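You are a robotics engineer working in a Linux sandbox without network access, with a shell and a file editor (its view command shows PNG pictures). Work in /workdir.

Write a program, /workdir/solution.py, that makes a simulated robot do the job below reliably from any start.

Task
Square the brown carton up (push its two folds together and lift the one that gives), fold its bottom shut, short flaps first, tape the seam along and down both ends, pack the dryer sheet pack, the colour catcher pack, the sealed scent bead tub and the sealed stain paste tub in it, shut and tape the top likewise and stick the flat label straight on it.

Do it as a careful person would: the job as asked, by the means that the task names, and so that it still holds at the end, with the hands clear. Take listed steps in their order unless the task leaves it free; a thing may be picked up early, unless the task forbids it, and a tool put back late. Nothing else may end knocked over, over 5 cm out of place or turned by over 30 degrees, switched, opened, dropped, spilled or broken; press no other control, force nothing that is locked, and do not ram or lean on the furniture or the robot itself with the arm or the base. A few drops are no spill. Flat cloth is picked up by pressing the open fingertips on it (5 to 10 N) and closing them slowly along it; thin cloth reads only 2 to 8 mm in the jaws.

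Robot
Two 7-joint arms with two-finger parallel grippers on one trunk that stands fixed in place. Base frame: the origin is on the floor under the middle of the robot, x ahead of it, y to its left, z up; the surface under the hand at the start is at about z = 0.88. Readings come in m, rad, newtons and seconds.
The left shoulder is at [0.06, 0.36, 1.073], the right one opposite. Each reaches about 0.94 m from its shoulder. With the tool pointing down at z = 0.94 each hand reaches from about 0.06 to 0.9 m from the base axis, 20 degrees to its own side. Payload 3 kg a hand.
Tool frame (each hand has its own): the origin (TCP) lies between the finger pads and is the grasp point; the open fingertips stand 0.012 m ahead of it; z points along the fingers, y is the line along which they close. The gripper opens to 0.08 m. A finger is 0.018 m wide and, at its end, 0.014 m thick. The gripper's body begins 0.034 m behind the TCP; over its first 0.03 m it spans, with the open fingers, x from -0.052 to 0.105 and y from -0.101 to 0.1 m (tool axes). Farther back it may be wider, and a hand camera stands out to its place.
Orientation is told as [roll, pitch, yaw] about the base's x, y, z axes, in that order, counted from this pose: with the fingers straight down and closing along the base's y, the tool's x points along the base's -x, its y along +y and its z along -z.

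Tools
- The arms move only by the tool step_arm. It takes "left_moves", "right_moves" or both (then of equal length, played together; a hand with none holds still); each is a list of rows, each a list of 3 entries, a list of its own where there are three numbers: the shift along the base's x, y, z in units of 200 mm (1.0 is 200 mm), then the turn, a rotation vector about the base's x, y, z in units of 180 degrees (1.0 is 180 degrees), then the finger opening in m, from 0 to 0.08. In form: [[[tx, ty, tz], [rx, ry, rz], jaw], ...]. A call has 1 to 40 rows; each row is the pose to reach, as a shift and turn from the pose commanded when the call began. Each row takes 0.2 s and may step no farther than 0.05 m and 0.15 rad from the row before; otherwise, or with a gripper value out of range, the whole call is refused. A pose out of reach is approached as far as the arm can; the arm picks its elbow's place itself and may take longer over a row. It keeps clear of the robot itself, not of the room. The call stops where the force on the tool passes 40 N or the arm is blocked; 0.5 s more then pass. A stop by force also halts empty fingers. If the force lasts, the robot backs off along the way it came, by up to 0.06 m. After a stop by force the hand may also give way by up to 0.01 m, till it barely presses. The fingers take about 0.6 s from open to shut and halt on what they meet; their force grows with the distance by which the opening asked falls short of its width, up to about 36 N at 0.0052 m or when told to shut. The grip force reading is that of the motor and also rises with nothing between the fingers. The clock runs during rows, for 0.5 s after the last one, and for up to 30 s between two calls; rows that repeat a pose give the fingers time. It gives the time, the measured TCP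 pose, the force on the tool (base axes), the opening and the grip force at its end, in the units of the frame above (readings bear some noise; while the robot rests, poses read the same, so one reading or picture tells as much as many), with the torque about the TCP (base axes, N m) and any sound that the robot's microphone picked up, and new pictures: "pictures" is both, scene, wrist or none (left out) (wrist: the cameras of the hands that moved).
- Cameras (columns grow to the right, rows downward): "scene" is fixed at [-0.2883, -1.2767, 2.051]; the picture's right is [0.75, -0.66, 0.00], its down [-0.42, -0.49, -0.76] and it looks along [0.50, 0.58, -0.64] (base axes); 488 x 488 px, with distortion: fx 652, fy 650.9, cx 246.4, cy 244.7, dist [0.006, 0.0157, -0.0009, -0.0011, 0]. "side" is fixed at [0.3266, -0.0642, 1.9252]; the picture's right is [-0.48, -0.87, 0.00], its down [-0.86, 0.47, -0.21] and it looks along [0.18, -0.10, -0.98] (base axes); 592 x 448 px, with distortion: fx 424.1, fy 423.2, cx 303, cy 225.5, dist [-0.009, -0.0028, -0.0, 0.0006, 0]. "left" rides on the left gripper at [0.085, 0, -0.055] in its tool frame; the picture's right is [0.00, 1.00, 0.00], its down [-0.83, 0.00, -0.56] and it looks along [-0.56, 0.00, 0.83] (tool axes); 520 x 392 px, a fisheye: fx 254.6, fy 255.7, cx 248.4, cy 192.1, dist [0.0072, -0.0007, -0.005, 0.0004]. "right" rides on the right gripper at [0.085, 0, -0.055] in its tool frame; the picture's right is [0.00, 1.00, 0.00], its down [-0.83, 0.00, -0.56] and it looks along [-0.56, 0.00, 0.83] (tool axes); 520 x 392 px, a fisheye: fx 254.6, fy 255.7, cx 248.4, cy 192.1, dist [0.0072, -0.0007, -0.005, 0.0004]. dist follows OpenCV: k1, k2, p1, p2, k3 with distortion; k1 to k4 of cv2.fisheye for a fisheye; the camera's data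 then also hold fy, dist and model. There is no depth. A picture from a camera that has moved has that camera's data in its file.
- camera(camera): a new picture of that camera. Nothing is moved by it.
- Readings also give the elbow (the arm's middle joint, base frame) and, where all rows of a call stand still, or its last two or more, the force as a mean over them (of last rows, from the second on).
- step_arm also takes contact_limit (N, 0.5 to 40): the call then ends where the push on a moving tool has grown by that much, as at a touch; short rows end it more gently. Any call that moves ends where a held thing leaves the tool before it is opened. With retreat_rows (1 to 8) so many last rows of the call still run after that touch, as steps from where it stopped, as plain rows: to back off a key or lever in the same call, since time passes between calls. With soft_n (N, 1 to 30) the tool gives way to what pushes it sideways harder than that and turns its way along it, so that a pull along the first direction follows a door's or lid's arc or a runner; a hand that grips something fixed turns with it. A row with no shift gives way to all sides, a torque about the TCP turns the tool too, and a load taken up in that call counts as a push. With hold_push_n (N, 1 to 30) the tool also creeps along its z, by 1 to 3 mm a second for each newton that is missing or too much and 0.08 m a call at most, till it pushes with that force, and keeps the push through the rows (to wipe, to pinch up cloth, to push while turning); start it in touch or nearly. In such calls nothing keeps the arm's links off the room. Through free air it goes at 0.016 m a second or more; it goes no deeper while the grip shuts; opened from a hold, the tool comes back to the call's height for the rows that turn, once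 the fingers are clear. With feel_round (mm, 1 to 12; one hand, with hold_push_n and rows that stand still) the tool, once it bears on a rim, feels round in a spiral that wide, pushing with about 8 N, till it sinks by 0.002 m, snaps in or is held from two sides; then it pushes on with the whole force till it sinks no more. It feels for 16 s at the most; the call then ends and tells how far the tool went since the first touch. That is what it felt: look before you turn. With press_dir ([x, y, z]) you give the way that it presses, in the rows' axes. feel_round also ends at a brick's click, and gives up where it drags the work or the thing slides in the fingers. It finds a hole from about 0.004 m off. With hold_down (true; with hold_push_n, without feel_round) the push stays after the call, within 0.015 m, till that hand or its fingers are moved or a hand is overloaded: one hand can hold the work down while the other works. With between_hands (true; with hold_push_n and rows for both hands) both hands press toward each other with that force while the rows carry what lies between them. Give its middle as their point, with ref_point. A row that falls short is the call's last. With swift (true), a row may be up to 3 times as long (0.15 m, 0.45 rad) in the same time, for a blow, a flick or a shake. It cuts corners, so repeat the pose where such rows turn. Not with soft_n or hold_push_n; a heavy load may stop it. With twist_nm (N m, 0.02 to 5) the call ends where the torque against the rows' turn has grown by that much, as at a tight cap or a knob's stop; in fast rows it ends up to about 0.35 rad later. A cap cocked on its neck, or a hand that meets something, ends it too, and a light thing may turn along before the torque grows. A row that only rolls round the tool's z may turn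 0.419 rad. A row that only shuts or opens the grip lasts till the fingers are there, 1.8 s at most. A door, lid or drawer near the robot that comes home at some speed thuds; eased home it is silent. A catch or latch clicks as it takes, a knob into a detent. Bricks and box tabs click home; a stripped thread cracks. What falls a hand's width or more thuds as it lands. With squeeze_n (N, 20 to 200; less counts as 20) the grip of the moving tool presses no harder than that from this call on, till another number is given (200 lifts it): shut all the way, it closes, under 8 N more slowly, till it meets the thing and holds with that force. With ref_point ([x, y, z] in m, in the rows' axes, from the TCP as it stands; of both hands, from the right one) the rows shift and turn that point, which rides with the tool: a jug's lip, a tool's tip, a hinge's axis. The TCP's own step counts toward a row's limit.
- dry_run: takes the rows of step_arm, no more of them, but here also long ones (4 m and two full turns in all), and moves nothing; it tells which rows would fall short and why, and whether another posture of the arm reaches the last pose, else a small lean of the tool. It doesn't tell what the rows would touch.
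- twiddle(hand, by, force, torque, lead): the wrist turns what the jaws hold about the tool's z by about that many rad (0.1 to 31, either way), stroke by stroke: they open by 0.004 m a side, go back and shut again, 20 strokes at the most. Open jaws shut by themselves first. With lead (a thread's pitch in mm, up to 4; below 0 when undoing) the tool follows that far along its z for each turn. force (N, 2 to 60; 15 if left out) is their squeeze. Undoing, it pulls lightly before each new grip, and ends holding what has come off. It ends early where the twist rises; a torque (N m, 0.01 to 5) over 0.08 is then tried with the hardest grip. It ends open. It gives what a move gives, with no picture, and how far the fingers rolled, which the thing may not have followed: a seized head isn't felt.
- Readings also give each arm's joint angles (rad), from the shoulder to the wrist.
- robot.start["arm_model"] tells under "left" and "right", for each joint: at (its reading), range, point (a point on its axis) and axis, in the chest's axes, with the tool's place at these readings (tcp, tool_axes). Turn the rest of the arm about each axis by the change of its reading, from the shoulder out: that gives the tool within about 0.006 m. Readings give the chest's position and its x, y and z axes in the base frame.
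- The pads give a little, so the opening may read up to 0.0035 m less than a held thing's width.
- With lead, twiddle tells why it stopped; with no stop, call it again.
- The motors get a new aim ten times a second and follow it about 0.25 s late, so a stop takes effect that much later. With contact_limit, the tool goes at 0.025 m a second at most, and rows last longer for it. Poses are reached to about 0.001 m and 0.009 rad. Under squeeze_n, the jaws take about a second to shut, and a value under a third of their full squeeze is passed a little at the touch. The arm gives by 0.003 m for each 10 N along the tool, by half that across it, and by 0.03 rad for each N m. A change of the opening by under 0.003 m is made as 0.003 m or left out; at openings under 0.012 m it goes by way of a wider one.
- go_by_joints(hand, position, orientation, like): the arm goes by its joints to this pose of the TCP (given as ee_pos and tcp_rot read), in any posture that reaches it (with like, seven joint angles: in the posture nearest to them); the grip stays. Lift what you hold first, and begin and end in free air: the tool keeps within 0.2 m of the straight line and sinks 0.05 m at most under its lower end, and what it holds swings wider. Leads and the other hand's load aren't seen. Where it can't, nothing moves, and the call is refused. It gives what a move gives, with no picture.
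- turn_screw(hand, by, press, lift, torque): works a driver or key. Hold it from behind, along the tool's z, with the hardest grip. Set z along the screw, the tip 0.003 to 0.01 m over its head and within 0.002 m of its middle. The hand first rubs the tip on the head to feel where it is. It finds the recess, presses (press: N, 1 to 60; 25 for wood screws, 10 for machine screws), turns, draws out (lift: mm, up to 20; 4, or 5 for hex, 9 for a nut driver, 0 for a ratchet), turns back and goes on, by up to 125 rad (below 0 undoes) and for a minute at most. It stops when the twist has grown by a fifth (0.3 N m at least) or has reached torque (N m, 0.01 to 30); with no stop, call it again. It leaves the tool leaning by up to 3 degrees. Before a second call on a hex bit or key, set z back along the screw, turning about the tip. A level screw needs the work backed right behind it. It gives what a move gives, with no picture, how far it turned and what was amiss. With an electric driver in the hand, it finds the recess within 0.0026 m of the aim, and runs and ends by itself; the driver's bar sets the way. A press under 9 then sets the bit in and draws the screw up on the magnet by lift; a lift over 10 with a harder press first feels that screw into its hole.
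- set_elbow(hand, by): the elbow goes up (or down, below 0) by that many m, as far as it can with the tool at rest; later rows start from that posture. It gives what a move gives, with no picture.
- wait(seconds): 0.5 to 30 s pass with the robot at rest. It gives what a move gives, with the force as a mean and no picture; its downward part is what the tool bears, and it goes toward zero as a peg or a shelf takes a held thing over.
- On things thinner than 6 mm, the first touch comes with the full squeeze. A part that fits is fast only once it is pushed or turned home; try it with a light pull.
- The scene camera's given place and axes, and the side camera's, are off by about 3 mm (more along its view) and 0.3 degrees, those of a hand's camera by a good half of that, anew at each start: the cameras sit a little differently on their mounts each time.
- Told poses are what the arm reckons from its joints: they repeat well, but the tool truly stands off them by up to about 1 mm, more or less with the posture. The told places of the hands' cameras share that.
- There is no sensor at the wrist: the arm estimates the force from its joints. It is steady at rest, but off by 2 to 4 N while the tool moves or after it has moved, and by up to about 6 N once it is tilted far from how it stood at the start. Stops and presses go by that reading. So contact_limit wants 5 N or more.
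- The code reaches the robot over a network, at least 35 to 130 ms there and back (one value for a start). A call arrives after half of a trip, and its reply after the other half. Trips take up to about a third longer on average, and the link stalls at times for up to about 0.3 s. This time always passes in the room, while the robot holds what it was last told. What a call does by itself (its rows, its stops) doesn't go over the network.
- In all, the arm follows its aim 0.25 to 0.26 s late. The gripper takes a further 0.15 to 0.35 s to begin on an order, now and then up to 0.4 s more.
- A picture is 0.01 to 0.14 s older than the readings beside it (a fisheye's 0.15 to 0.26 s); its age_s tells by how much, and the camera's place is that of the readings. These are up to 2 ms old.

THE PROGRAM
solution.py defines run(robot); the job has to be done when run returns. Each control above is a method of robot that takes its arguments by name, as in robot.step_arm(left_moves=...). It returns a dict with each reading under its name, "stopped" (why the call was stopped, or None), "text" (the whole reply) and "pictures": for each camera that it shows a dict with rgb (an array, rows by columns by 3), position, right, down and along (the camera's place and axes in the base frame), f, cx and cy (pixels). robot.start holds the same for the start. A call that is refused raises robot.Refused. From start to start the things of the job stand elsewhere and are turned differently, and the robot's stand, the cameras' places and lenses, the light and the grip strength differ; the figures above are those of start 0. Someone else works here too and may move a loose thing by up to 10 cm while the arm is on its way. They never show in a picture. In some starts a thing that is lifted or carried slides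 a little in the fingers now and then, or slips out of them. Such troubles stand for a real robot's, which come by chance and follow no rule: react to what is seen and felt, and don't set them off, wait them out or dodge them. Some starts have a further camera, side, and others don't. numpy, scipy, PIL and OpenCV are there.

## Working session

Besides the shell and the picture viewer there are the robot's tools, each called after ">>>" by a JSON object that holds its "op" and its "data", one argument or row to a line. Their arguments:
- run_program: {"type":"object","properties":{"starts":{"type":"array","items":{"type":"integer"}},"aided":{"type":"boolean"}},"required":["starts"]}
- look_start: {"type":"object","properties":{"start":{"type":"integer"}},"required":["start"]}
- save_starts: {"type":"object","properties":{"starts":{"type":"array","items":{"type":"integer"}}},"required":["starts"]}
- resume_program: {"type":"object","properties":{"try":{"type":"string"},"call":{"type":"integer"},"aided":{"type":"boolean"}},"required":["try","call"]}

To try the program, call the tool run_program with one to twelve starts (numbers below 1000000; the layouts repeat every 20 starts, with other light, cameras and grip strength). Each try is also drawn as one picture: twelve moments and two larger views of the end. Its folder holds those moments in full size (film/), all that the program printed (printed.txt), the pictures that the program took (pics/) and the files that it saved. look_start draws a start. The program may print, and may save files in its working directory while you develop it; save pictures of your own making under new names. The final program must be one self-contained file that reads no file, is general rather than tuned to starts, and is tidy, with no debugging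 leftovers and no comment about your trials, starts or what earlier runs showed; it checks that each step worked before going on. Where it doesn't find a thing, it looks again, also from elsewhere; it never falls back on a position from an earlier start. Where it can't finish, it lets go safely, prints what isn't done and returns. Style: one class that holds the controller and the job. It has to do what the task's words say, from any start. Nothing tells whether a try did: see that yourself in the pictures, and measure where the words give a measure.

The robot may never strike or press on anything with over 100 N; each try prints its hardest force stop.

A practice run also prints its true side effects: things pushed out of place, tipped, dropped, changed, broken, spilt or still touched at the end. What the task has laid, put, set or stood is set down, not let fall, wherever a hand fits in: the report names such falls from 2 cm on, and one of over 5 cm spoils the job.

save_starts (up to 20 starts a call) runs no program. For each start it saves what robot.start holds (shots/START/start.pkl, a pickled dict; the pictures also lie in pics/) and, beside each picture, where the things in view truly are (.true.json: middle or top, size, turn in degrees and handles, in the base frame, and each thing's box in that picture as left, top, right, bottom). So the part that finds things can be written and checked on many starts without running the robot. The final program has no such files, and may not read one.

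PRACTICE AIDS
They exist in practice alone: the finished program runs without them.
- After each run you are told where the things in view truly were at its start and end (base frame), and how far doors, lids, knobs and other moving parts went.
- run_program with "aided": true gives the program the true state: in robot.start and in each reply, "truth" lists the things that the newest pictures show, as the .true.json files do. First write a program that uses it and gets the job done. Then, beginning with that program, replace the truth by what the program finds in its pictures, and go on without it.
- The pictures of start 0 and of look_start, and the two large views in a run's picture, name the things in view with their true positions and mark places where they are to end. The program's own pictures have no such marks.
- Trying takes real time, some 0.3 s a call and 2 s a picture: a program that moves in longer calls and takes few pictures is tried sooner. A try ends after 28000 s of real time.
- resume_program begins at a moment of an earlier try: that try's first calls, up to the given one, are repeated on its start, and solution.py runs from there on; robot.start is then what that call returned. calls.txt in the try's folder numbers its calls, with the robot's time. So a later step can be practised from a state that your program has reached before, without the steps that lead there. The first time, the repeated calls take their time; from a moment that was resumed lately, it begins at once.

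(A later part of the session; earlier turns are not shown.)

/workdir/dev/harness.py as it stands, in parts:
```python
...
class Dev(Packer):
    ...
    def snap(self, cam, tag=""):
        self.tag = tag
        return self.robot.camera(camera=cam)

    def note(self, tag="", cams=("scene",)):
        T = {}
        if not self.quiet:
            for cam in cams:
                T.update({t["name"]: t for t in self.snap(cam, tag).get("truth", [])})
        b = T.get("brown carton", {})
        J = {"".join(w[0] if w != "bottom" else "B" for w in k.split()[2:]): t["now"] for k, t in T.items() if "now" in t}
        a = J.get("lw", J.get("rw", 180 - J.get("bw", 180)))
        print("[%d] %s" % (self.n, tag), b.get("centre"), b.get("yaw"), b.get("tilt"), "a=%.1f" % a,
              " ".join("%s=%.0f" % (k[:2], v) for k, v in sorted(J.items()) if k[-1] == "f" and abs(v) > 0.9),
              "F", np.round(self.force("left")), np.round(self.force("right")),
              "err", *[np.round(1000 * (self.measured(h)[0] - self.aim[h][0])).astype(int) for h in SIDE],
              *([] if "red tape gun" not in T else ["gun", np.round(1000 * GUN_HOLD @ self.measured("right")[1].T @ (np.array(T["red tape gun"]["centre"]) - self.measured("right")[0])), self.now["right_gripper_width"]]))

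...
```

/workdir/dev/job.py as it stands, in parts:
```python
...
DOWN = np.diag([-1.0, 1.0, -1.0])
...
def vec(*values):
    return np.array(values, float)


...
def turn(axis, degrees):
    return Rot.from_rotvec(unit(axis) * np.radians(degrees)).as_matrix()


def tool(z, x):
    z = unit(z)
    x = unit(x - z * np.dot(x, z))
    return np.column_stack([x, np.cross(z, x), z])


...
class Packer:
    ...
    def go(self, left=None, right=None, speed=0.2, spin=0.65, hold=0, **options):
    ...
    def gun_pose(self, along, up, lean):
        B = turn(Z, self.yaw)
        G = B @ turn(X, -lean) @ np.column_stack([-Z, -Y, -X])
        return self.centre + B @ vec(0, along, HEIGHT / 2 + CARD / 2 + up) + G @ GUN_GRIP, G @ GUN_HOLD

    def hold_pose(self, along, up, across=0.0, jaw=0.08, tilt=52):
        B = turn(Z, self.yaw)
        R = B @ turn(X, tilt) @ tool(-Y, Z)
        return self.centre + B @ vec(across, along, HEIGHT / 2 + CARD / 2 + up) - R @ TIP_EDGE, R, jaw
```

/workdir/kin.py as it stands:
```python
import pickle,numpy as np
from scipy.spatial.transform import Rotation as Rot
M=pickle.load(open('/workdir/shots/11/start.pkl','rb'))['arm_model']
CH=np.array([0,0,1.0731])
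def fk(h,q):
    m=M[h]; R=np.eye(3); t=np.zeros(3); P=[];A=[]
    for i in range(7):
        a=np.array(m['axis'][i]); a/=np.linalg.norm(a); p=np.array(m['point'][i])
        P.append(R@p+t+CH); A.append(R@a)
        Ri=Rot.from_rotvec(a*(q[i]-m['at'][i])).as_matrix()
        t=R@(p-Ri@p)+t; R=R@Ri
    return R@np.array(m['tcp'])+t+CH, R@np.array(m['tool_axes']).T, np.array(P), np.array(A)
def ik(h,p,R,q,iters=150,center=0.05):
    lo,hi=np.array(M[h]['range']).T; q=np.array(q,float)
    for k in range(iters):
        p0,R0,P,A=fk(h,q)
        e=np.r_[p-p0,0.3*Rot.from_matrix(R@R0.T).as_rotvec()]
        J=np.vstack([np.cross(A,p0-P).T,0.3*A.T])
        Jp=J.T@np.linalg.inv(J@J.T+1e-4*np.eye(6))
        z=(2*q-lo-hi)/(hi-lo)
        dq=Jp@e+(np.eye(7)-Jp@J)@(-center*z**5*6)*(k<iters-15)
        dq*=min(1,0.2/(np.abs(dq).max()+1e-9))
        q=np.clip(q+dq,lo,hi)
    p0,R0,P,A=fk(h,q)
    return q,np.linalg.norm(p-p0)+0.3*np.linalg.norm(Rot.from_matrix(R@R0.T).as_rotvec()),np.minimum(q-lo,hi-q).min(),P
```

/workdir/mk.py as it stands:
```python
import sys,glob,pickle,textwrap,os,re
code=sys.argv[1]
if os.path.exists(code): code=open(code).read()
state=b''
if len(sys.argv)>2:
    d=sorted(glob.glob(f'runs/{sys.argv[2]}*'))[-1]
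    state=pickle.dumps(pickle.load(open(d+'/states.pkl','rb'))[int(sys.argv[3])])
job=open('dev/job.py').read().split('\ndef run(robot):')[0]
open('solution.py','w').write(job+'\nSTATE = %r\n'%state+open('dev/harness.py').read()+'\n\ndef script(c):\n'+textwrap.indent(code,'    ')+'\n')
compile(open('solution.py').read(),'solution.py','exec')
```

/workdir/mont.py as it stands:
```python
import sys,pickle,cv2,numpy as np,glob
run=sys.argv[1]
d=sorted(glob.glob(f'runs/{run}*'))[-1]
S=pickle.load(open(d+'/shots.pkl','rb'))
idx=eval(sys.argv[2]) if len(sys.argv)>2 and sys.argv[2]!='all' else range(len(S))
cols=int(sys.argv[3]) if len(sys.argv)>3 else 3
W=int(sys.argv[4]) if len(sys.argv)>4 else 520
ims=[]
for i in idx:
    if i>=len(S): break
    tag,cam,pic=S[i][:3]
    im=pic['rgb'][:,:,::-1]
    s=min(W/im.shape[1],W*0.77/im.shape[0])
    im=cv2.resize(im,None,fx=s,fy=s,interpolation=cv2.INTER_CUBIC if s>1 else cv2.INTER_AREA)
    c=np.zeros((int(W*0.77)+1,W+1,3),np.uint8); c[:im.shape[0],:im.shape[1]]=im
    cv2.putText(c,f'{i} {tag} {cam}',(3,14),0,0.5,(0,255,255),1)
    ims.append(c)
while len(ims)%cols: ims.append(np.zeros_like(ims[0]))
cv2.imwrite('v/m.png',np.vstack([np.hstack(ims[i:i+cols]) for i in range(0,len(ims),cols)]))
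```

View /workdir/v/m.png

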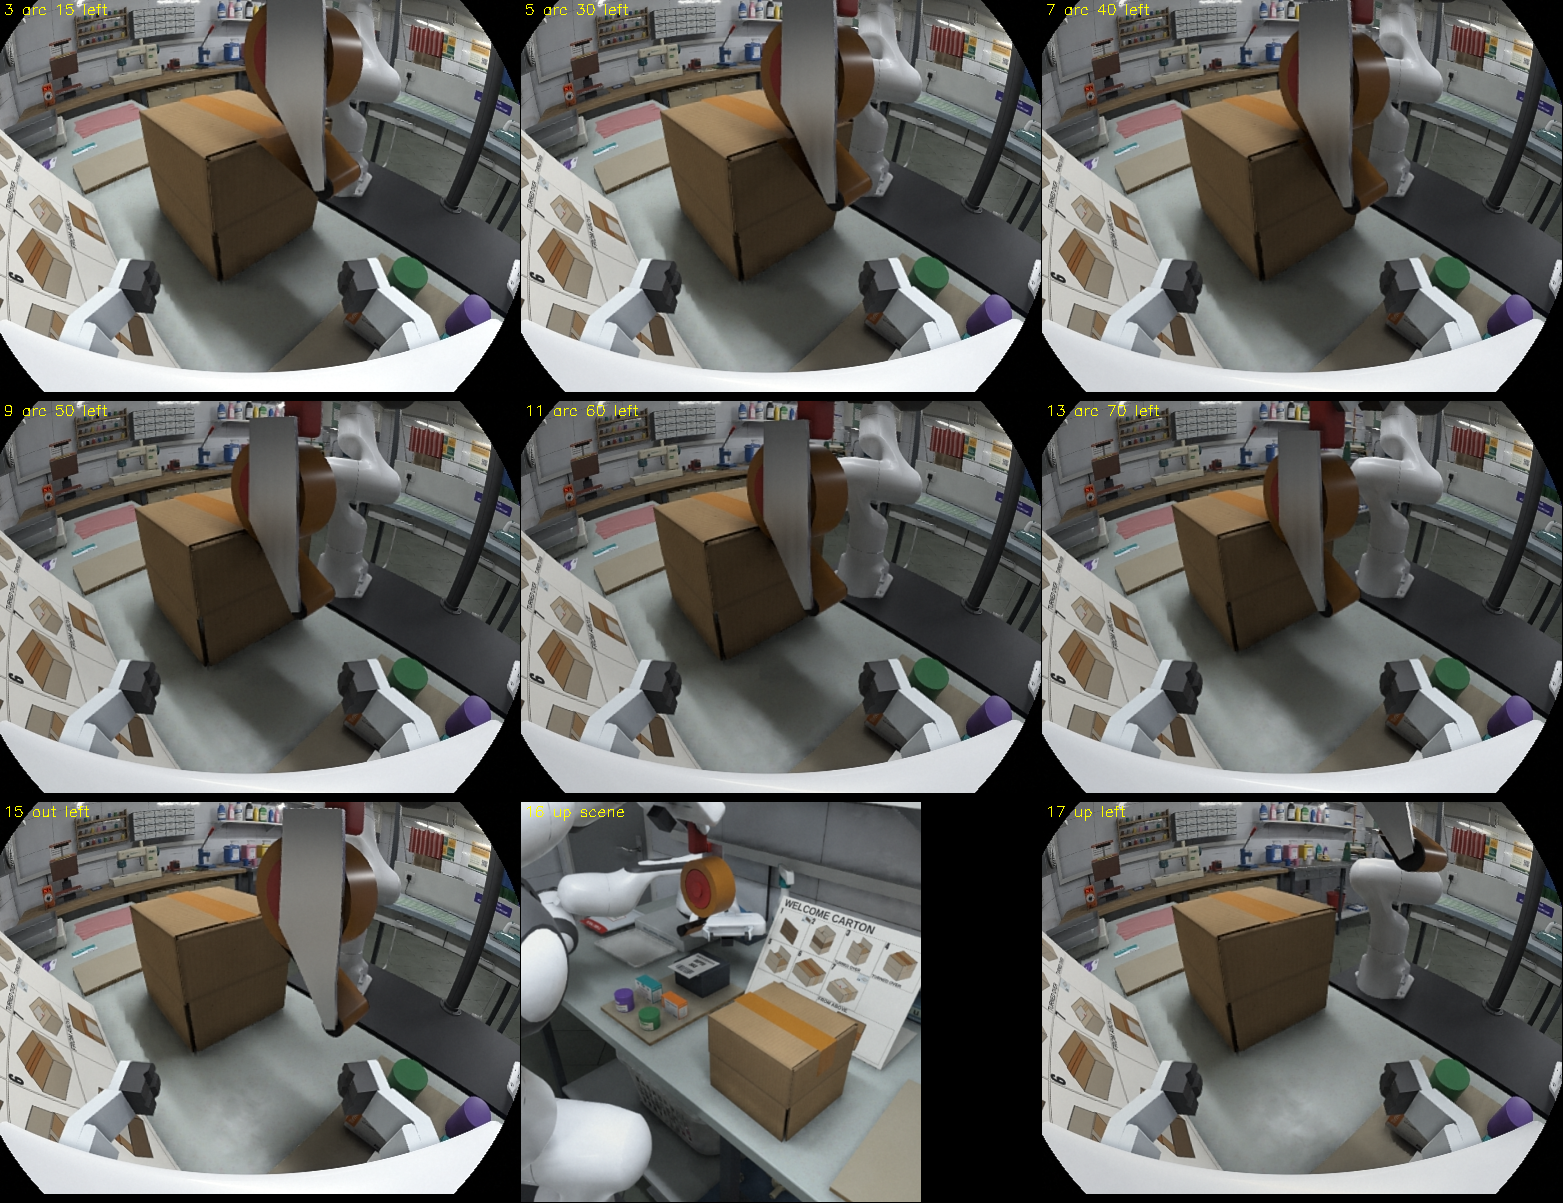

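```bash
cd /workdir; cat > /tmp/s.py <<'E'
c.quiet=True
for a in (-10,-20,-25,-30,-35,-40,-44):
    c.go(right=c.gun_pose(0.0,0.012,a),speed=0.03,spin=0.3,hold=2); c.note("lean %s"%a); c.snap("scene",str(a))
c.go(right=[c.gun_pose(0.0,0.03,-20),c.gun_pose(0.02,0.04,0)],speed=0.03,hold=2); c.note("up"); c.snap("scene","up")
c.go(right=[c.gun_pose(0.04,0.02,0)],speed=0.03,hold=2); c.note("up")
for k,u in enumerate((0.0145,0.014,0.0135,0.013,0.0125,0.012)):
    c.go(right=[c.gun_pose(0.04+0.01*k,u,0)],speed=0.03,hold=4); c.note("u %s"%u)
c.snap("scene","second")
c.go(left=(vec(0.5,0.2,1.15),))
for z in (0.04,0.06,0.08,0.1,0.12,0.16,0.2,0.25):
    c.go(right=c.gun_pose(0.09,z,0),speed=0.05,hold=2); c.note("z %s"%z); c.snap("scene",str(z))
E
python3 mk.py /tmp/s.py 035 131
```

```text
(no output)
```

>>> {"op": "resume_program", "data": {
  "try": "035_start11",
  "call": 131,
  "aided": true
}}

```text
start 11: the program ran to its end; ended at 240 s after 41 calls; force stops 0; side effects: welcome tape is still touched; picture: runs/037_start11/film.png
truly, at the start (base frame, m): brown carton middle [0.553, -0.233, 0.882], turned -89.0 degrees; dryer sheet pack middle [0.52, 0.075, 0.917], turned -90.0 degrees; brown carton inside top [0.513, -0.234, 0.976], turned -89.0 degrees; colour catcher pack middle [0.52, -0.035, 0.915], turned -90.0 degrees; sealed scent bead tub middle [0.44, 0.075, 0.916], turned -90.0 degrees; sealed stain paste tub middle [0.44, -0.035, 0.912], turned -90.0 degrees; flat label middle [0.64, 0.02, 0.967], turned -90.0 degrees; label feeder middle [0.666, 0.02, 0.929], turned -90.0 degrees; supplies work board middle [0.565, 0.02, 0.886], turned -90.0 degrees; brown carton back bottom flap middle [0.464, -0.42, 0.892], turned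 to 0.0 degrees (shut 90.0, open 0.0); brown carton back wall middle [0.557, -0.418, 0.892], turned to 178.0 degrees (shut 90.0, open 0.0); brown carton right bottom flap middle [0.469, -0.433, 0.885], turned to -0.0 degrees (shut 90.0, open 0.0); brown carton right wall middle [0.557, -0.431, 0.885], turned to 2.0 degrees (shut 90.0, open 0.0); brown carton back top flap middle [0.65, -0.416, 0.892], turned to 0.0 degrees (shut 90.0, open 0.0); brown carton right top flap middle [0.646, -0.429, 0.885], turned to -0.0 degrees (shut 90.0, open 0.0); brown carton front bottom flap middle [0.46, -0.235, 0.882], turned to 0.0 degrees (shut 90.0, open 0.0)
truly, at the end (base frame, m): brown carton middle [0.41, -0.318, 1.019], turned -92.0 degrees; dryer sheet pack middle [0.52, 0.075, 0.917], turned -90.0 degrees; brown carton inside top [0.504, -0.322, 1.059], turned -92.0 degrees; colour catcher pack middle [0.52, -0.035, 0.915], turned -90.0 degrees; sealed scent bead tub middle [0.44, 0.075, 0.916], turned -90.0 degrees; sealed stain paste tub middle [0.44, -0.035, 0.912], turned -90.0 degrees; flat label middle [0.64, 0.02, 0.967], turned -90.0 degrees; red tape gun middle [0.506, -0.283, 1.456], turned -158.0 degrees; supplies work board middle [0.565, 0.02, 0.886], turned -90.0 degrees; label feeder middle [0.666, 0.02, 0.929], turned -90.0 degrees; weighing tray middle [0.68, 0.37, 0.886], turned -90.0 degrees; order card middle [0.895, -0.31, 1.421], turned -180.0 degrees; brown carton left wall middle [0.509, -0.216, 1.019], turned to 90.0 degrees (shut 90.0, open 0.0)
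truly, parts that move: brown carton back bottom flap turns from 90 (shut) to 0 (open) degrees: 0 at the start, 0 to 90.3 on the way, 90.2 at the end; brown carton back wall turns from 90 (shut) to 0 (open) degrees: 178 at the start, 90 to 178 on the way, 90 at the end; brown carton right bottom flap turns from 90 (shut) to 0 (open) degrees: -0 at the start, -0 to 90 on the way, 90 at the end; brown carton right wall turns from 90 (shut) to 0 (open) degrees: 2 at the start, 2 to 90 on the way, 90 at the end; brown carton back top flap turns from 90 (shut) to 0 (open) degrees: 0 at the start, 0 to 1 on the way, 0.8 at the end; brown carton right top flap turns from 90 (shut) to 0 (open) degrees: -0 at the start, -0 to -0 on the way, -0 at the end; brown carton front bottom flap turns from 90 (shut) to 0 (open) degrees: 0 at the start, 0 to 90.3 on the way, 90.2 at the end; brown carton left bottom flap turns from 90 (shut) to 0 (open) degrees: 89.8 at the start, 89.8 to 90 on the way, 90 at the end
   [132] heard: rip
[132] lean -10 None None None a=0.0  F [-0. -1. -0.] [ 1. -2.  2.] err [ 0 -1  0] [0 0 1]
[134] lean -20 None None None a=0.0  F [-1. -2. -1.] [-1. -3.  1.] err [ 0 -1  0] [-1  1  0]
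[136] lean -25 None None None a=0.0  F [-1. -1. -1.] [ 0. -4. -0.] err [ 0 -1  0] [0 0 0]
[138] lean -30 None None None a=0.0  F [-1. -1. -1.] [ 1. -3.  1.] err [ 0 -1  0] [-1  0  0]
[140] lean -35 None None None a=0.0  F [-1. -2. -1.] [-0. -3. -1.] err [ 0 -1  0] [0 0 0]
[142] lean -40 None None None a=0.0  F [-1. -2. -0.] [ 2. -3.  4.] err [ 0 -1  0] [-1  0  1]
[144] lean -44 None None None a=0.0  F [-1. -2. -0.] [ 1. -5. 15.] err [ 0 -1  0] [-1 -1  6]
[146] up None None None a=0.0  F [-2. -2. -0.] [ 1. -3. -4.] err [ 1 -1  0] [0 0 0]
[148] up None None None a=0.0  F [-2. -2. -1.] [-0. -4. -3.] err [ 1 -1  0] [-1  1  0]
[149] u 0.0145 None None None a=0.0  F [-2. -2. -1.] [ 0. -3. -4.] err [ 0 -1  0] [0 1 0]
   [150] heard: rip
[150] u 0.014 None None None a=0.0  F [-2. -2. -1.] [ 0. -5. -3.] err [ 0 -1  0] [0 0 0]
[151] u 0.0135 None None None a=0.0  F [-2. -2. -1.] [ 1. -3. -3.] err [ 0 -1  0] [0 1 0]
   [152] heard: rip
[152] u 0.013 None None None a=0.0  F [-2. -2. -1.] [ 1. -4.  3.] err [ 0 -1  0] [-1  0  1]
   [153] heard: rip
[153] u 0.0125 None None None a=0.0  F [-2. -2. -1.] [ 0. -5.  2.] err [ 0 -1  0] [-1  1  1]
   [154] heard: rip
[154] u 0.012 None None None a=0.0  F [-2. -2. -1.] [ 1. -5.  6.] err [ 0 -1  0] [-1  0  2]
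[157] z 0.04 None None None a=0.0  F [-3. -2. -2.] [ 1. -3. -4.] err [ 1 -1  0] [0 0 0]
[159] z 0.06 None None None a=0.0  F [-3. -2. -2.] [ 0. -4. -3.] err [ 1 -1  0] [0 1 0]
[161] z 0.08 None None None a=0.0  F [-3. -2. -2.] [ 2. -4. -5.] err [ 1 -1  0] [ 0  1 -1]
[163] z 0.1 None None None a=0.0  F [-3. -2. -1.] [ 1. -4. -5.] err [ 1 -1  0] [-1  1 -1]
   [165] heard: snap
[165] z 0.12 None None None a=0.0  F [-3. -2. -1.] [ 1. -4. -6.] err [ 1 -1  0] [ 0  1 -1]
[167] z 0.16 None None None a=0.0  F [-3. -2. -2.] [-0. -4. -3.] err [ 1 -1  0] [ 0  0 -1]
[169] z 0.2 None None None a=0.0  F [-3. -2. -2.] [ 1. -3. -4.] err [ 1 -1  0] [-1  1  0]
[171] z 0.25 None None None a=0.0  F [-3. -2. -2.] [-0. -4. -3.] err [ 1 -1  0] [ 0  0 -1]
```

```bash
cd /workdir && python3 mont.py 037 "[6,7,8,10,12,-1]" 3 620
```

```text
(no output)
```

View /workdir/v/m.png

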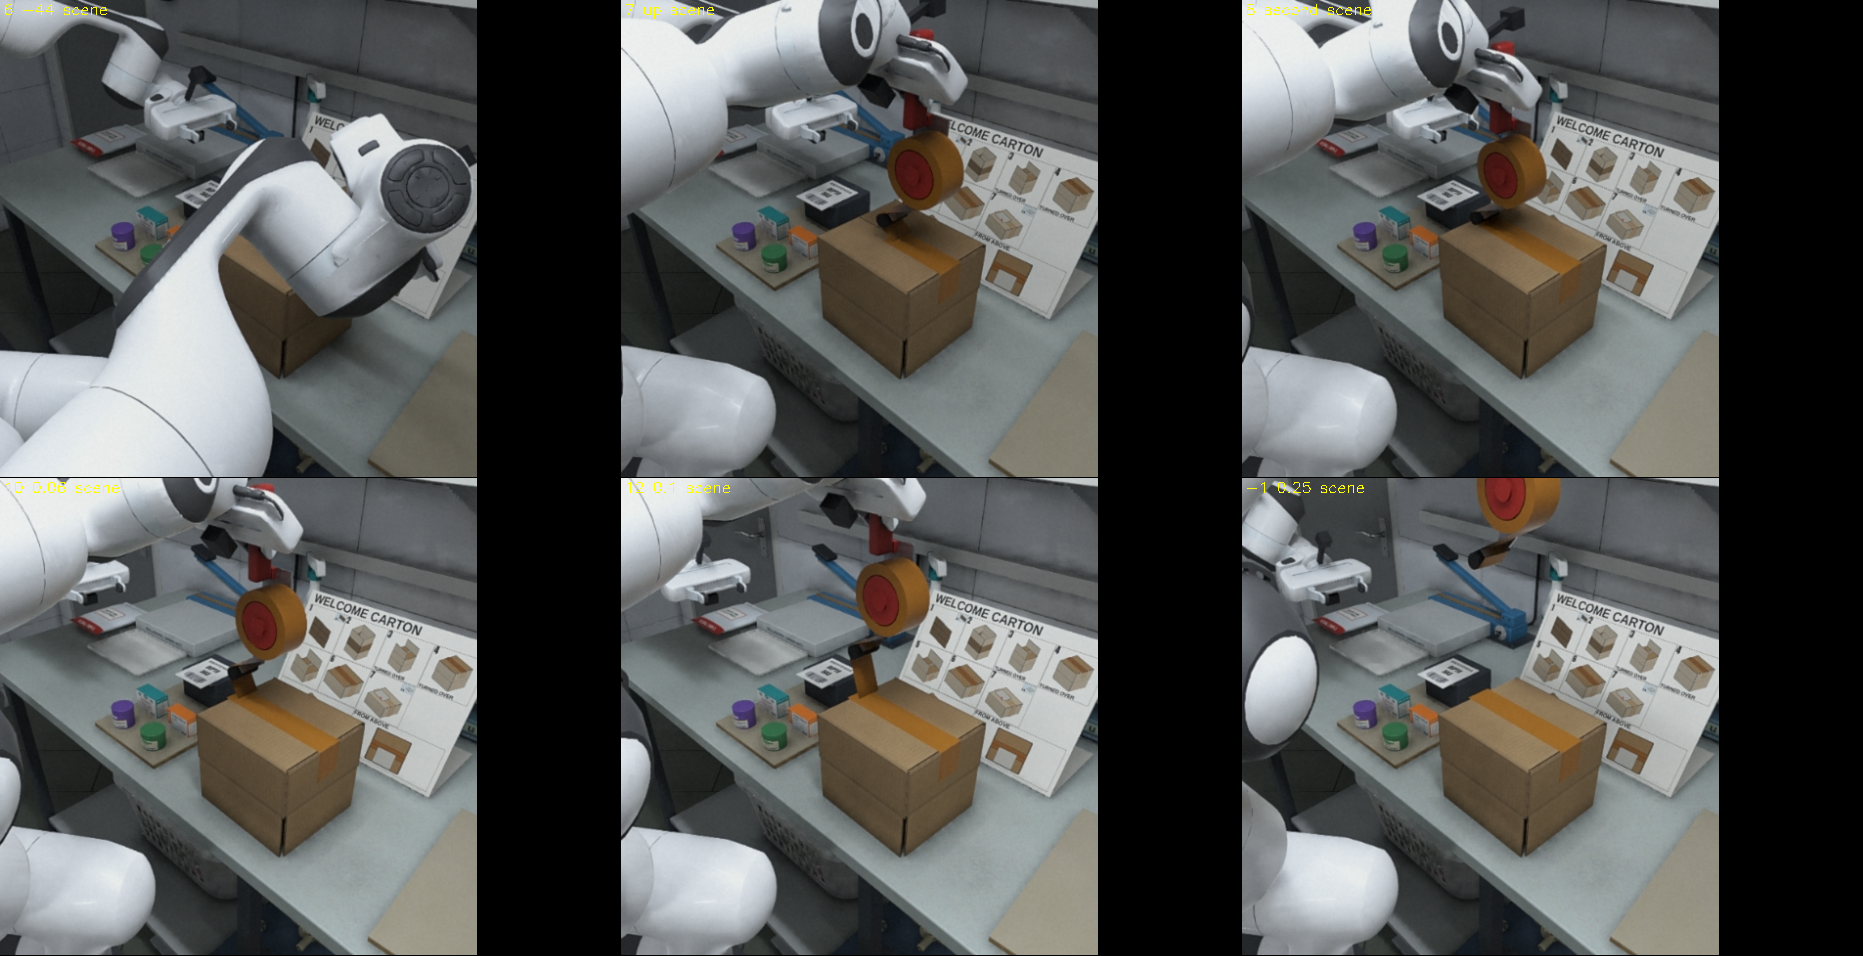

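```bash
cd /workdir; cat > /tmp/s.py <<'E'
c.quiet=True
c.go(right=c.gun_pose(-0.25,0.25,0))
c.go(left=c.hold_pose(0.05,0.03)); c.snap("left")
c.go(left=c.hold_pose(0.16,0.0,tilt=15)); c.snap("left")
c.go(left=c.hold_pose(0.32,-0.03,0.13,tilt=0))
c.go(right=[c.gun_pose(0.2,0.1,0),c.gun_pose(0.14,0.05,0),c.gun_pose(0.095,0.03,0)])
c.go(right=[c.gun_pose(0.095,0.011,0),c.gun_pose(0.105,0.011,0)],speed=0.02); c.note("top")
c.go(left=(vec(0.6,0.35,1.1),))
c.go(right=[c.gun_pose(0.105,0.014,20),c.gun_pose(0.13,0.01,50),c.gun_pose(0.127,-0.005,50)],speed=0.03); c.note("corner")
c.quiet=False
for k in range(1,6):
    c.go(right=[c.gun_pose(0.122-0.002*k,-0.012*k,50)],speed=0.02); c.note("wall")
c.state()
c.go(right=[c.gun_pose(0.24,-0.03,20),c.gun_pose(0.2,0.15,0),c.gun_pose(-0.25,0.15,0)]); c.note("off")
c.go(left=c.hold_pose(0.2,-0.05,0.0,tilt=0)); c.snap("left")
E
python3 mk.py /tmp/s.py 037 172
```

```text
(no output)
```

>>> {"op": "resume_program", "data": {
  "try": "037_start11",
  "call": 172,
  "aided": true
}}

```text
start 11: the program crashed; ended at 281 s after 22 calls; force stops 0; side effects: welcome tape is still touched; picture: runs/038_start11/film.png
truly, at the start (base frame, m): brown carton middle [0.553, -0.233, 0.882], turned -89.0 degrees; dryer sheet pack middle [0.52, 0.075, 0.917], turned -90.0 degrees; brown carton inside top [0.513, -0.234, 0.976], turned -89.0 degrees; colour catcher pack middle [0.52, -0.035, 0.915], turned -90.0 degrees; sealed scent bead tub middle [0.44, 0.075, 0.916], turned -90.0 degrees; sealed stain paste tub middle [0.44, -0.035, 0.912], turned -90.0 degrees; flat label middle [0.64, 0.02, 0.967], turned -90.0 degrees; label feeder middle [0.666, 0.02, 0.929], turned -90.0 degrees; supplies work board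 middle [0.565, 0.02, 0.886], turned -90.0 degrees; brown carton back bottom flap middle [0.464, -0.42, 0.892], turned to 0.0 degrees (shut 90.0, open 0.0); brown carton back wall middle [0.557, -0.418, 0.892], turned to 178.0 degrees (shut 90.0, open 0.0); brown carton right bottom flap middle [0.469, -0.433, 0.885], turned to -0.0 degrees (shut 90.0, open 0.0); brown carton right wall middle [0.557, -0.431, 0.885], turned to 2.0 degrees (shut 90.0, open 0.0); brown carton back top flap middle [0.65, -0.416, 0.892], turned to 0.0 degrees (shut 90.0, open 0.0); brown carton right top flap middle [0.646, -0.429, 0.885], turned to -0.0 degrees (shut 90.0, open 0.0); brown carton front bottom flap middle [0.46, -0.235, 0.882], turned to 0.0 degrees (shut 90.0, open 0.0)
truly, at the end (base frame, m): brown carton middle [0.409, -0.328, 1.019], turned -92.0 degrees; dryer sheet pack middle [0.52, 0.075, 0.917], turned -90.0 degrees; brown carton inside top [0.503, -0.332, 1.059], turned -92.0 degrees; colour catcher pack middle [0.52, -0.035, 0.915], turned -90.0 degrees; sealed scent bead tub middle [0.44, 0.075, 0.916], turned -90.0 degrees; sealed stain paste tub middle [0.44, -0.035, 0.912], turned -90.0 degrees; flat label middle [0.64, 0.02, 0.967], turned -90.0 degrees; red tape gun middle [0.494, -0.624, 1.355], turned -121.0 degrees; weighing tray middle [0.68, 0.37, 0.886], turned -90.0 degrees; label feeder middle [0.666, 0.02, 0.929], turned -90.0 degrees; supplies work board middle [0.565, 0.02, 0.886], turned -90.0 degrees; brown carton right bottom flap middle [0.501, -0.391, 1.061], turned to 90.0 degrees (shut 90.0, open 0.0); sealer arm middle [1.03, 0.369, 1.028], turned to -0.0 degrees (shut 0.0, open 20.0); brown carton right wall middle [0.499, -0.438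, 1.019], turned to 90.0 degrees (shut 90.0, open 0.0)
truly, parts that move: brown carton back bottom flap turns from 90 (shut) to 0 (open) degrees: 0 at the start, 0 to 90.3 on the way, 90.2 at the end; brown carton back wall turns from 90 (shut) to 0 (open) degrees: 178 at the start, 90 to 178 on the way, 90 at the end; brown carton right bottom flap turns from 90 (shut) to 0 (open) degrees: -0 at the start, -0 to 90 on the way, 90 at the end; brown carton right wall turns from 90 (shut) to 0 (open) degrees: 2 at the start, 2 to 90 on the way, 90 at the end; brown carton back top flap turns from 90 (shut) to 0 (open) degrees: 0 at the start, 0 to 0 on the way, 0 at the end; brown carton right top flap turns from 90 (shut) to 0 (open) degrees: -0 at the start, -0 to -0 on the way, -0 at the end; brown carton front bottom flap turns from 90 (shut) to 0 (open) degrees: 0 at the start, 0 to 90.2 on the way, 90.2 at the end; brown carton left bottom flap turns from 90 (shut) to 0 (open) degrees: 90 at the start, 90 to 90 on the way, 90 at the end
   [180] heard: rip
[180] top None None None a=0.0  F [-2. -4. -1.] [ 0. -4.  3.] err [-1  0  0] [-1  0  2]
[182] corner None None None a=0.0  F [-1. -2. -1.] [-0. -4. -4.] err [ 0 -1  0] [-1  0 -1]
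[184] wall [0.409, -0.325, 1.019] -93.0 90 a=90.0 bB=90 fB=90 lB=90 F [-1. -2. -1.] [ 0. -4. -2.] err [ 0 -1  0] [0 1 0] gun [72. 17. -4.] 0.022
[186] wall [0.409, -0.325, 1.019] -93.0 90 a=90.0 bB=90 fB=90 lB=90 F [-1. -2. -1.] [ 0. -4. -1.] err [ 0 -1  0] [0 0 0] gun [73. 17. -4.] 0.022
[188] wall [0.409, -0.325, 1.019] -93.0 90 a=90.0 bB=90 fB=90 lB=90 F [-1. -2. -1.] [-0. -6. -2.] err [ 0 -1  0] [-1  1  0] gun [72. 17. -5.] 0.022
[190] wall [0.409, -0.326, 1.019] -93.0 90 a=90.0 bB=90 fB=90 lB=90 F [-1. -2. -1.] [ 0. -5. -4.] err [ 0 -1  0] [ 0  0 -1] gun [72. 17. -5.] 0.022
[192] wall [0.409, -0.328, 1.019] -92.0 90 a=90.0 bB=90 fB=90 lB=90 F [-1. -2. -1.] [ 1. -5. -4.] err [ 0 -1  0] [0 0 0] gun [72. 18. -5.] 0.022
[192]  t=275.7
     l p=[0.6004 0.3492 1.1003] F=[-1.2, -2.3, -1.2] T=[-0.38, 0.17, 0.14] w=0.0799 q=[-0.1   0.33 -0.33  1.96  1.35  1.97  0.8 ]
     r p=[ 0.5086 -0.0692  1.168 ] F=[1.3, -4.6, -4.4] T=[0.68, -0.03, 0.38] w=0.0220 q=[ 0.5  -0.09  0.38  2.11 -1.07  1.38 -2.2 ]
   [193] heard: snap
Traceback (most recent call last):
  File "solution.py", line 381, in run
    script(c)
    ~~~~~~^^^
  File "solution.py", line 400, in script
    c.go(right=[c.gun_pose(0.24,-0.03,20),c.gun_pose(0.2,0.15,0),c.gun_pose(-0.25,0.15,0)]); c.note("off")
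                                                                                             ~~~~~~^^^^^^^
  File "solution.py", line 339, in note
    " ".join("%s=%.0f" % (k[:2], v) for k, v in sorted(J.items()) if k[-1] == "f" and abs(v) > 0.9),
    ~~~~~~~~^^^^^^^^^^^^^^^^^^^^^^^^^^^^^^^^^^^^^^^^^^^^^^^^^^^^^^^^^^^^^^^^^^^^^^^^^^^^^^^^^^^^^^^
  File "solution.py", line 339, in <genexpr>
    " ".join("%s=%.0f" % (k[:2], v) for k, v in sorted(J.items()) if k[-1] == "f" and abs(v) > 0.9),
                                                                     ~^^^^
IndexError: string index out of range
```

```bash
cd /workdir && python3 mont.py 038 "[0,1,6,-1]" 2 780
```

```text
(no output)
```

View /workdir/v/m.png

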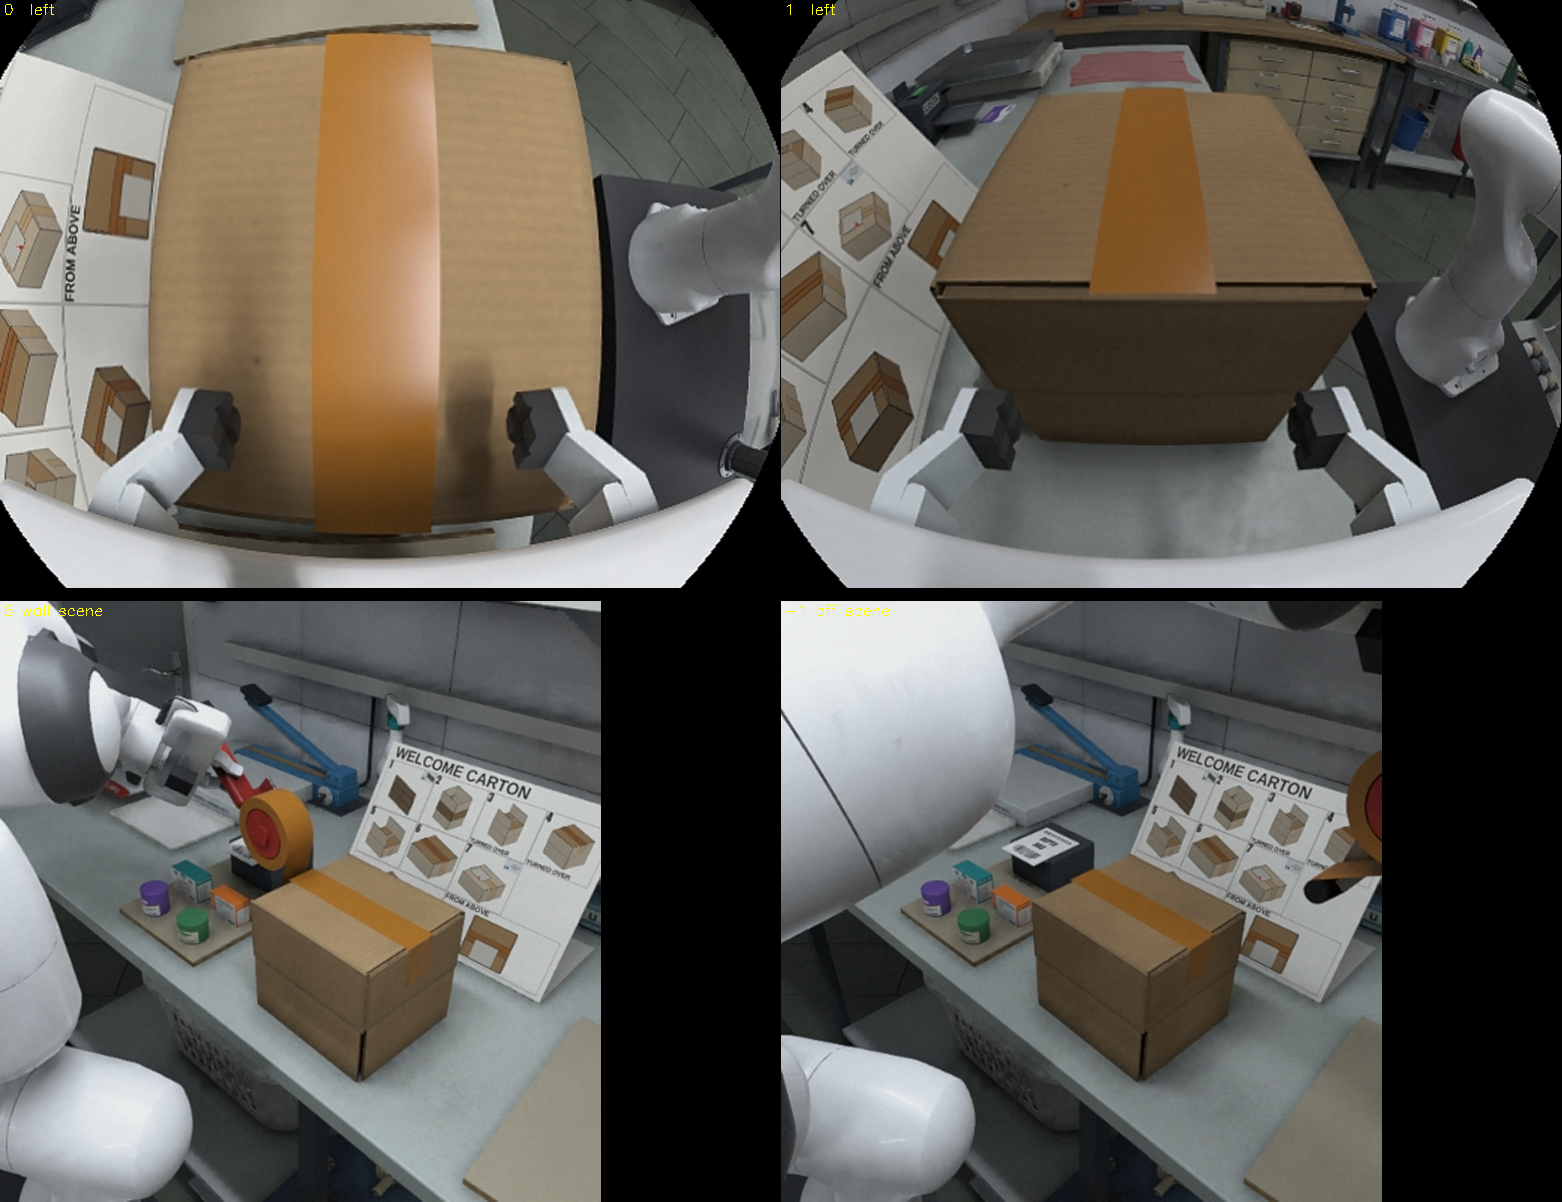

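```bash
cd /workdir && sed -i 's/for k, t in T.items() if "now" in t}/for k, t in T.items() if "now" in t and "carton" in k}/' dev/harness.py && python3 - <<'E'
import json,glob
for s in range(20):
    for f in sorted(glob.glob(f'/workdir/shots/{s}/pics/*.true.json')):
        d=json.load(open(f))
        L=[v for v in d.values() if isinstance(v,list) and v and isinstance(v[0],dict)]
        t=[t for t in (L[0] if L else []) if t['name']=='supplies work board']
        if t: print(s,round(t[0]['centre'][0]-.615,3),round(t[0]['centre'][1]-.02,3),t[0]['yaw'],end=' | '); break
E
cat > /tmp/k.py <<'E'
import sys; sys.path.insert(0,'dev'); sys.path.insert(0,'.')
from kin import *
from job import *
from multiprocessing import Pool
np.set_printoptions(precision=2,suppress=True,linewidth=200)
grip=vec(-0.188,0.034,0)
def line(a,b,r,n=7): return [(*(a+(b-a)*t),r) for t in np.linspace(0,1,n)]
def hand(p,R): return line(p+R@vec(0,-.075,-.07),p+R@vec(0,.075,-.07),.035)+line(p+R@vec(0,0,-.1),p+R@vec(0,0,-.25),.05)+[(*(p+R@vec(.09,0,-.065)),.025)]
def dist(A,B):
    A,B=np.array(A),np.array(B)
    return (np.linalg.norm(A[:,None,:3]-B[None,:,:3],axis=2)-A[:,None,3]-B[None,:,3]).min()
def study(a):
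  dx,dy,phi,gt,xo,yo=a
  B=turn(Z,phi); res=[]
  for top in (1.066,0.978):
    c=vec(xo+dx,yo+dy,top)
    Rl=turn(Z,phi-135 if phi>112 else phi-50)@turn(X,50)@tool(-Y,Z)
    ql,el,ml,Pl=ik('left',c+0.014*Z,Rl,[0.4,0.39,0.54,1.6,1.3,0.7,1.5],iters=60)
    L=hand(c+0.014*Z,Rl)+line(Pl[3],Pl[5],.06)+line(Pl[1],Pl[3],.07)
    q=[-0.17,0.01,-0.5,2.03,1.2,1.5,0.81]; M=[];S=[];D=[]
    for y,z,psi in ((-0.122,-0.06,-25),(-0.122,0,-25),(-0.06,0.014,0),(0.1,0.014,20),(0.122,0,55),(0.122,-0.06,60)):
        Gm=B@turn(X,-psi)@np.column_stack([-Z,-Y,-X])
        o=c+z*Z+B@(y*Y); p=o+Gm@grip; R=Gm@turn(Y,-gt)@DOWN
        q,e,m,P=ik('right',p,R,q,iters=60)
        H=hand(p,R)+line(o,o+Gm@vec(-.29,.034,0),.025)+[(*(o+Gm@vec(-.104,.059,0)),.055)]
        sh=vec(.06,-.36,1.073)
        M.append(m if e<0.002 else -e); S.append(dist(H,line(sh-.3*Z,sh,.085)+line(sh,P[3],.065)))
        if y!=0.1: D.append(dist(H+line(P[3],P[5],.06),L))
    res.append("m %5.2f(%d) self %5.2f arms %5.2f left %5.2f"%(min(M),np.argmin(M),min(S),min(D),ml if el<.002 else -el))
  return a,res
if __name__=='__main__':
  A=[(dx,dy,phi,gt,0.55,yo) for dx,dy,yo in ((-.1,.05,-.32),(-.1,.15,-.38),(-.05,0,-.28),(0,0,-.26),(0,.2,-.36),(.067,.154,-.36)) for phi in (90,110,130) for gt in (0,)]
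  for a,r in Pool().map(study,A): print(a,*r,sep=' | ')
E
nproc; python3 /tmp/k.py
```

```text
0 0.0 0.0 -90.0 | 1 -0.1 0.05 -90.0 | 2 -0.05 0.0 -90.0 | 3 0.013 0.151 -90.0 | 5 0.0 0.05 -90.0 | 6 -0.05 0.15 -90.0 | 7 -0.1 0.15 -90.0 | 8 0.05 0.15 -90.0 | 9 0.067 0.154 -90.0 | 10 -0.05 0.05 -90.0 | 11 -0.05 0.0 -90.0 | 12 -0.007 0.153 -90.0 | 13 -0.059 0.103 -90.0 | 14 0.0 0.2 -90.0 | 16 0.0 0.0 -90.0 | 17 0.0 0.15 -90.0 | 18 -0.1 0.15 -90.0 | 19 -0.1 0.15 -90.0 | 2
(-0.1, 0.05, 90, 0, 0.55, -0.32) | m -0.03(5) self -0.03 arms -0.00 left -0.14 | m -0.06(5) self -0.06 arms -0.01 left -0.11
(-0.1, 0.05, 110, 0, 0.55, -0.32) | m  0.25(5) self  0.01 arms  0.01 left -0.29 | m  0.20(5) self -0.04 arms  0.01 left -0.28
(-0.1, 0.05, 130, 0, 0.55, -0.32) | m  0.44(1) self  0.07 arms -0.05 left  0.29 | m  0.60(5) self  0.07 arms -0.05 left  0.44
(-0.1, 0.15, 90, 0, 0.55, -0.38) | m -0.12(5) self -0.02 arms -0.01 left -0.11 | m -0.25(5) self -0.03 arms -0.01 left -0.08
(-0.1, 0.15, 110, 0, 0.55, -0.38) | m  0.17(5) self  0.01 arms  0.01 left -0.26 | m  0.12(5) self -0.05 arms  0.01 left -0.25
(-0.1, 0.15, 130, 0, 0.55, -0.38) | m  0.42(1) self  0.06 arms -0.05 left  0.30 | m  0.51(5) self  0.04 arms -0.05 left  0.49
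(-0.05, 0, 90, 0, 0.55, -0.28) | m  0.00(5) self  0.02 arms -0.00 left -0.14 | m -0.03(5) self -0.01 arms -0.01 left -0.11
(-0.05, 0, 110, 0, 0.55, -0.28) | m  0.37(1) self  0.04 arms  0.01 left -0.28 | m  0.33(5) self  0.00 arms  0.01 left -0.28
(-0.05, 0, 130, 0, 0.55, -0.28) | m  0.27(1) self  0.10 arms -0.05 left  0.30 | m  0.46(1) self  0.10 arms -0.05 left  0.42
(0, 0, 90, 0, 0.55, -0.26) | m  0.04(5) self  0.07 arms -0.00 left -0.12 | m  0.01(5) self  0.04 arms -0.01 left -0.09
(0, 0, 110, 0, 0.55, -0.26) | m  0.16(1) self  0.07 arms  0.01 left -0.26 | m  0.35(1) self  0.05 arms  0.01 left -0.25
(0, 0, 130, 0, 0.55, -0.26) | m -0.04(1) self  0.11 arms -0.05 left  0.32 | m -0.02(1) self  0.12 arms -0.05 left  0.44
(0, 0.2, 90, 0, 0.55, -0.36) | m -0.08(5) self  0.09 arms -0.02 left -0.05 | m -0.10(5) self  0.09 arms -0.03 left -0.01
(0, 0.2, 110, 0, 0.55, -0.36) | m  0.15(1) self  0.09 arms  0.01 left -0.19 | m  0.25(5) self  0.06 arms  0.01 left -0.17
(0, 0.2, 130, 0, 0.55, -0.36) | m -0.05(1) self  0.10 arms -0.05 left  0.43 | m -1.94(2) self -0.04 arms -0.05 left  0.58
(0.067, 0.154, 90, 0, 0.55, -0.36) | m  0.09(1) self  0.14 arms -0.01 left -0.08 | m  0.13(5) self  0.12 arms -0.02 left -0.05
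(0.067, 0.154, 110, 0, 0.55, -0.36) | m -0.06(1) self  0.13 arms  0.01 left -0.22 | m -0.05(1) self  0.12 arms  0.01 left -0.20
(0.067, 0.154, 130, 0, 0.55, -0.36) | m -0.12(1) self  0.14 arms -0.05 left  0.38 | m -0.11(1) self  0.15 arms -0.05 left  0.50
```

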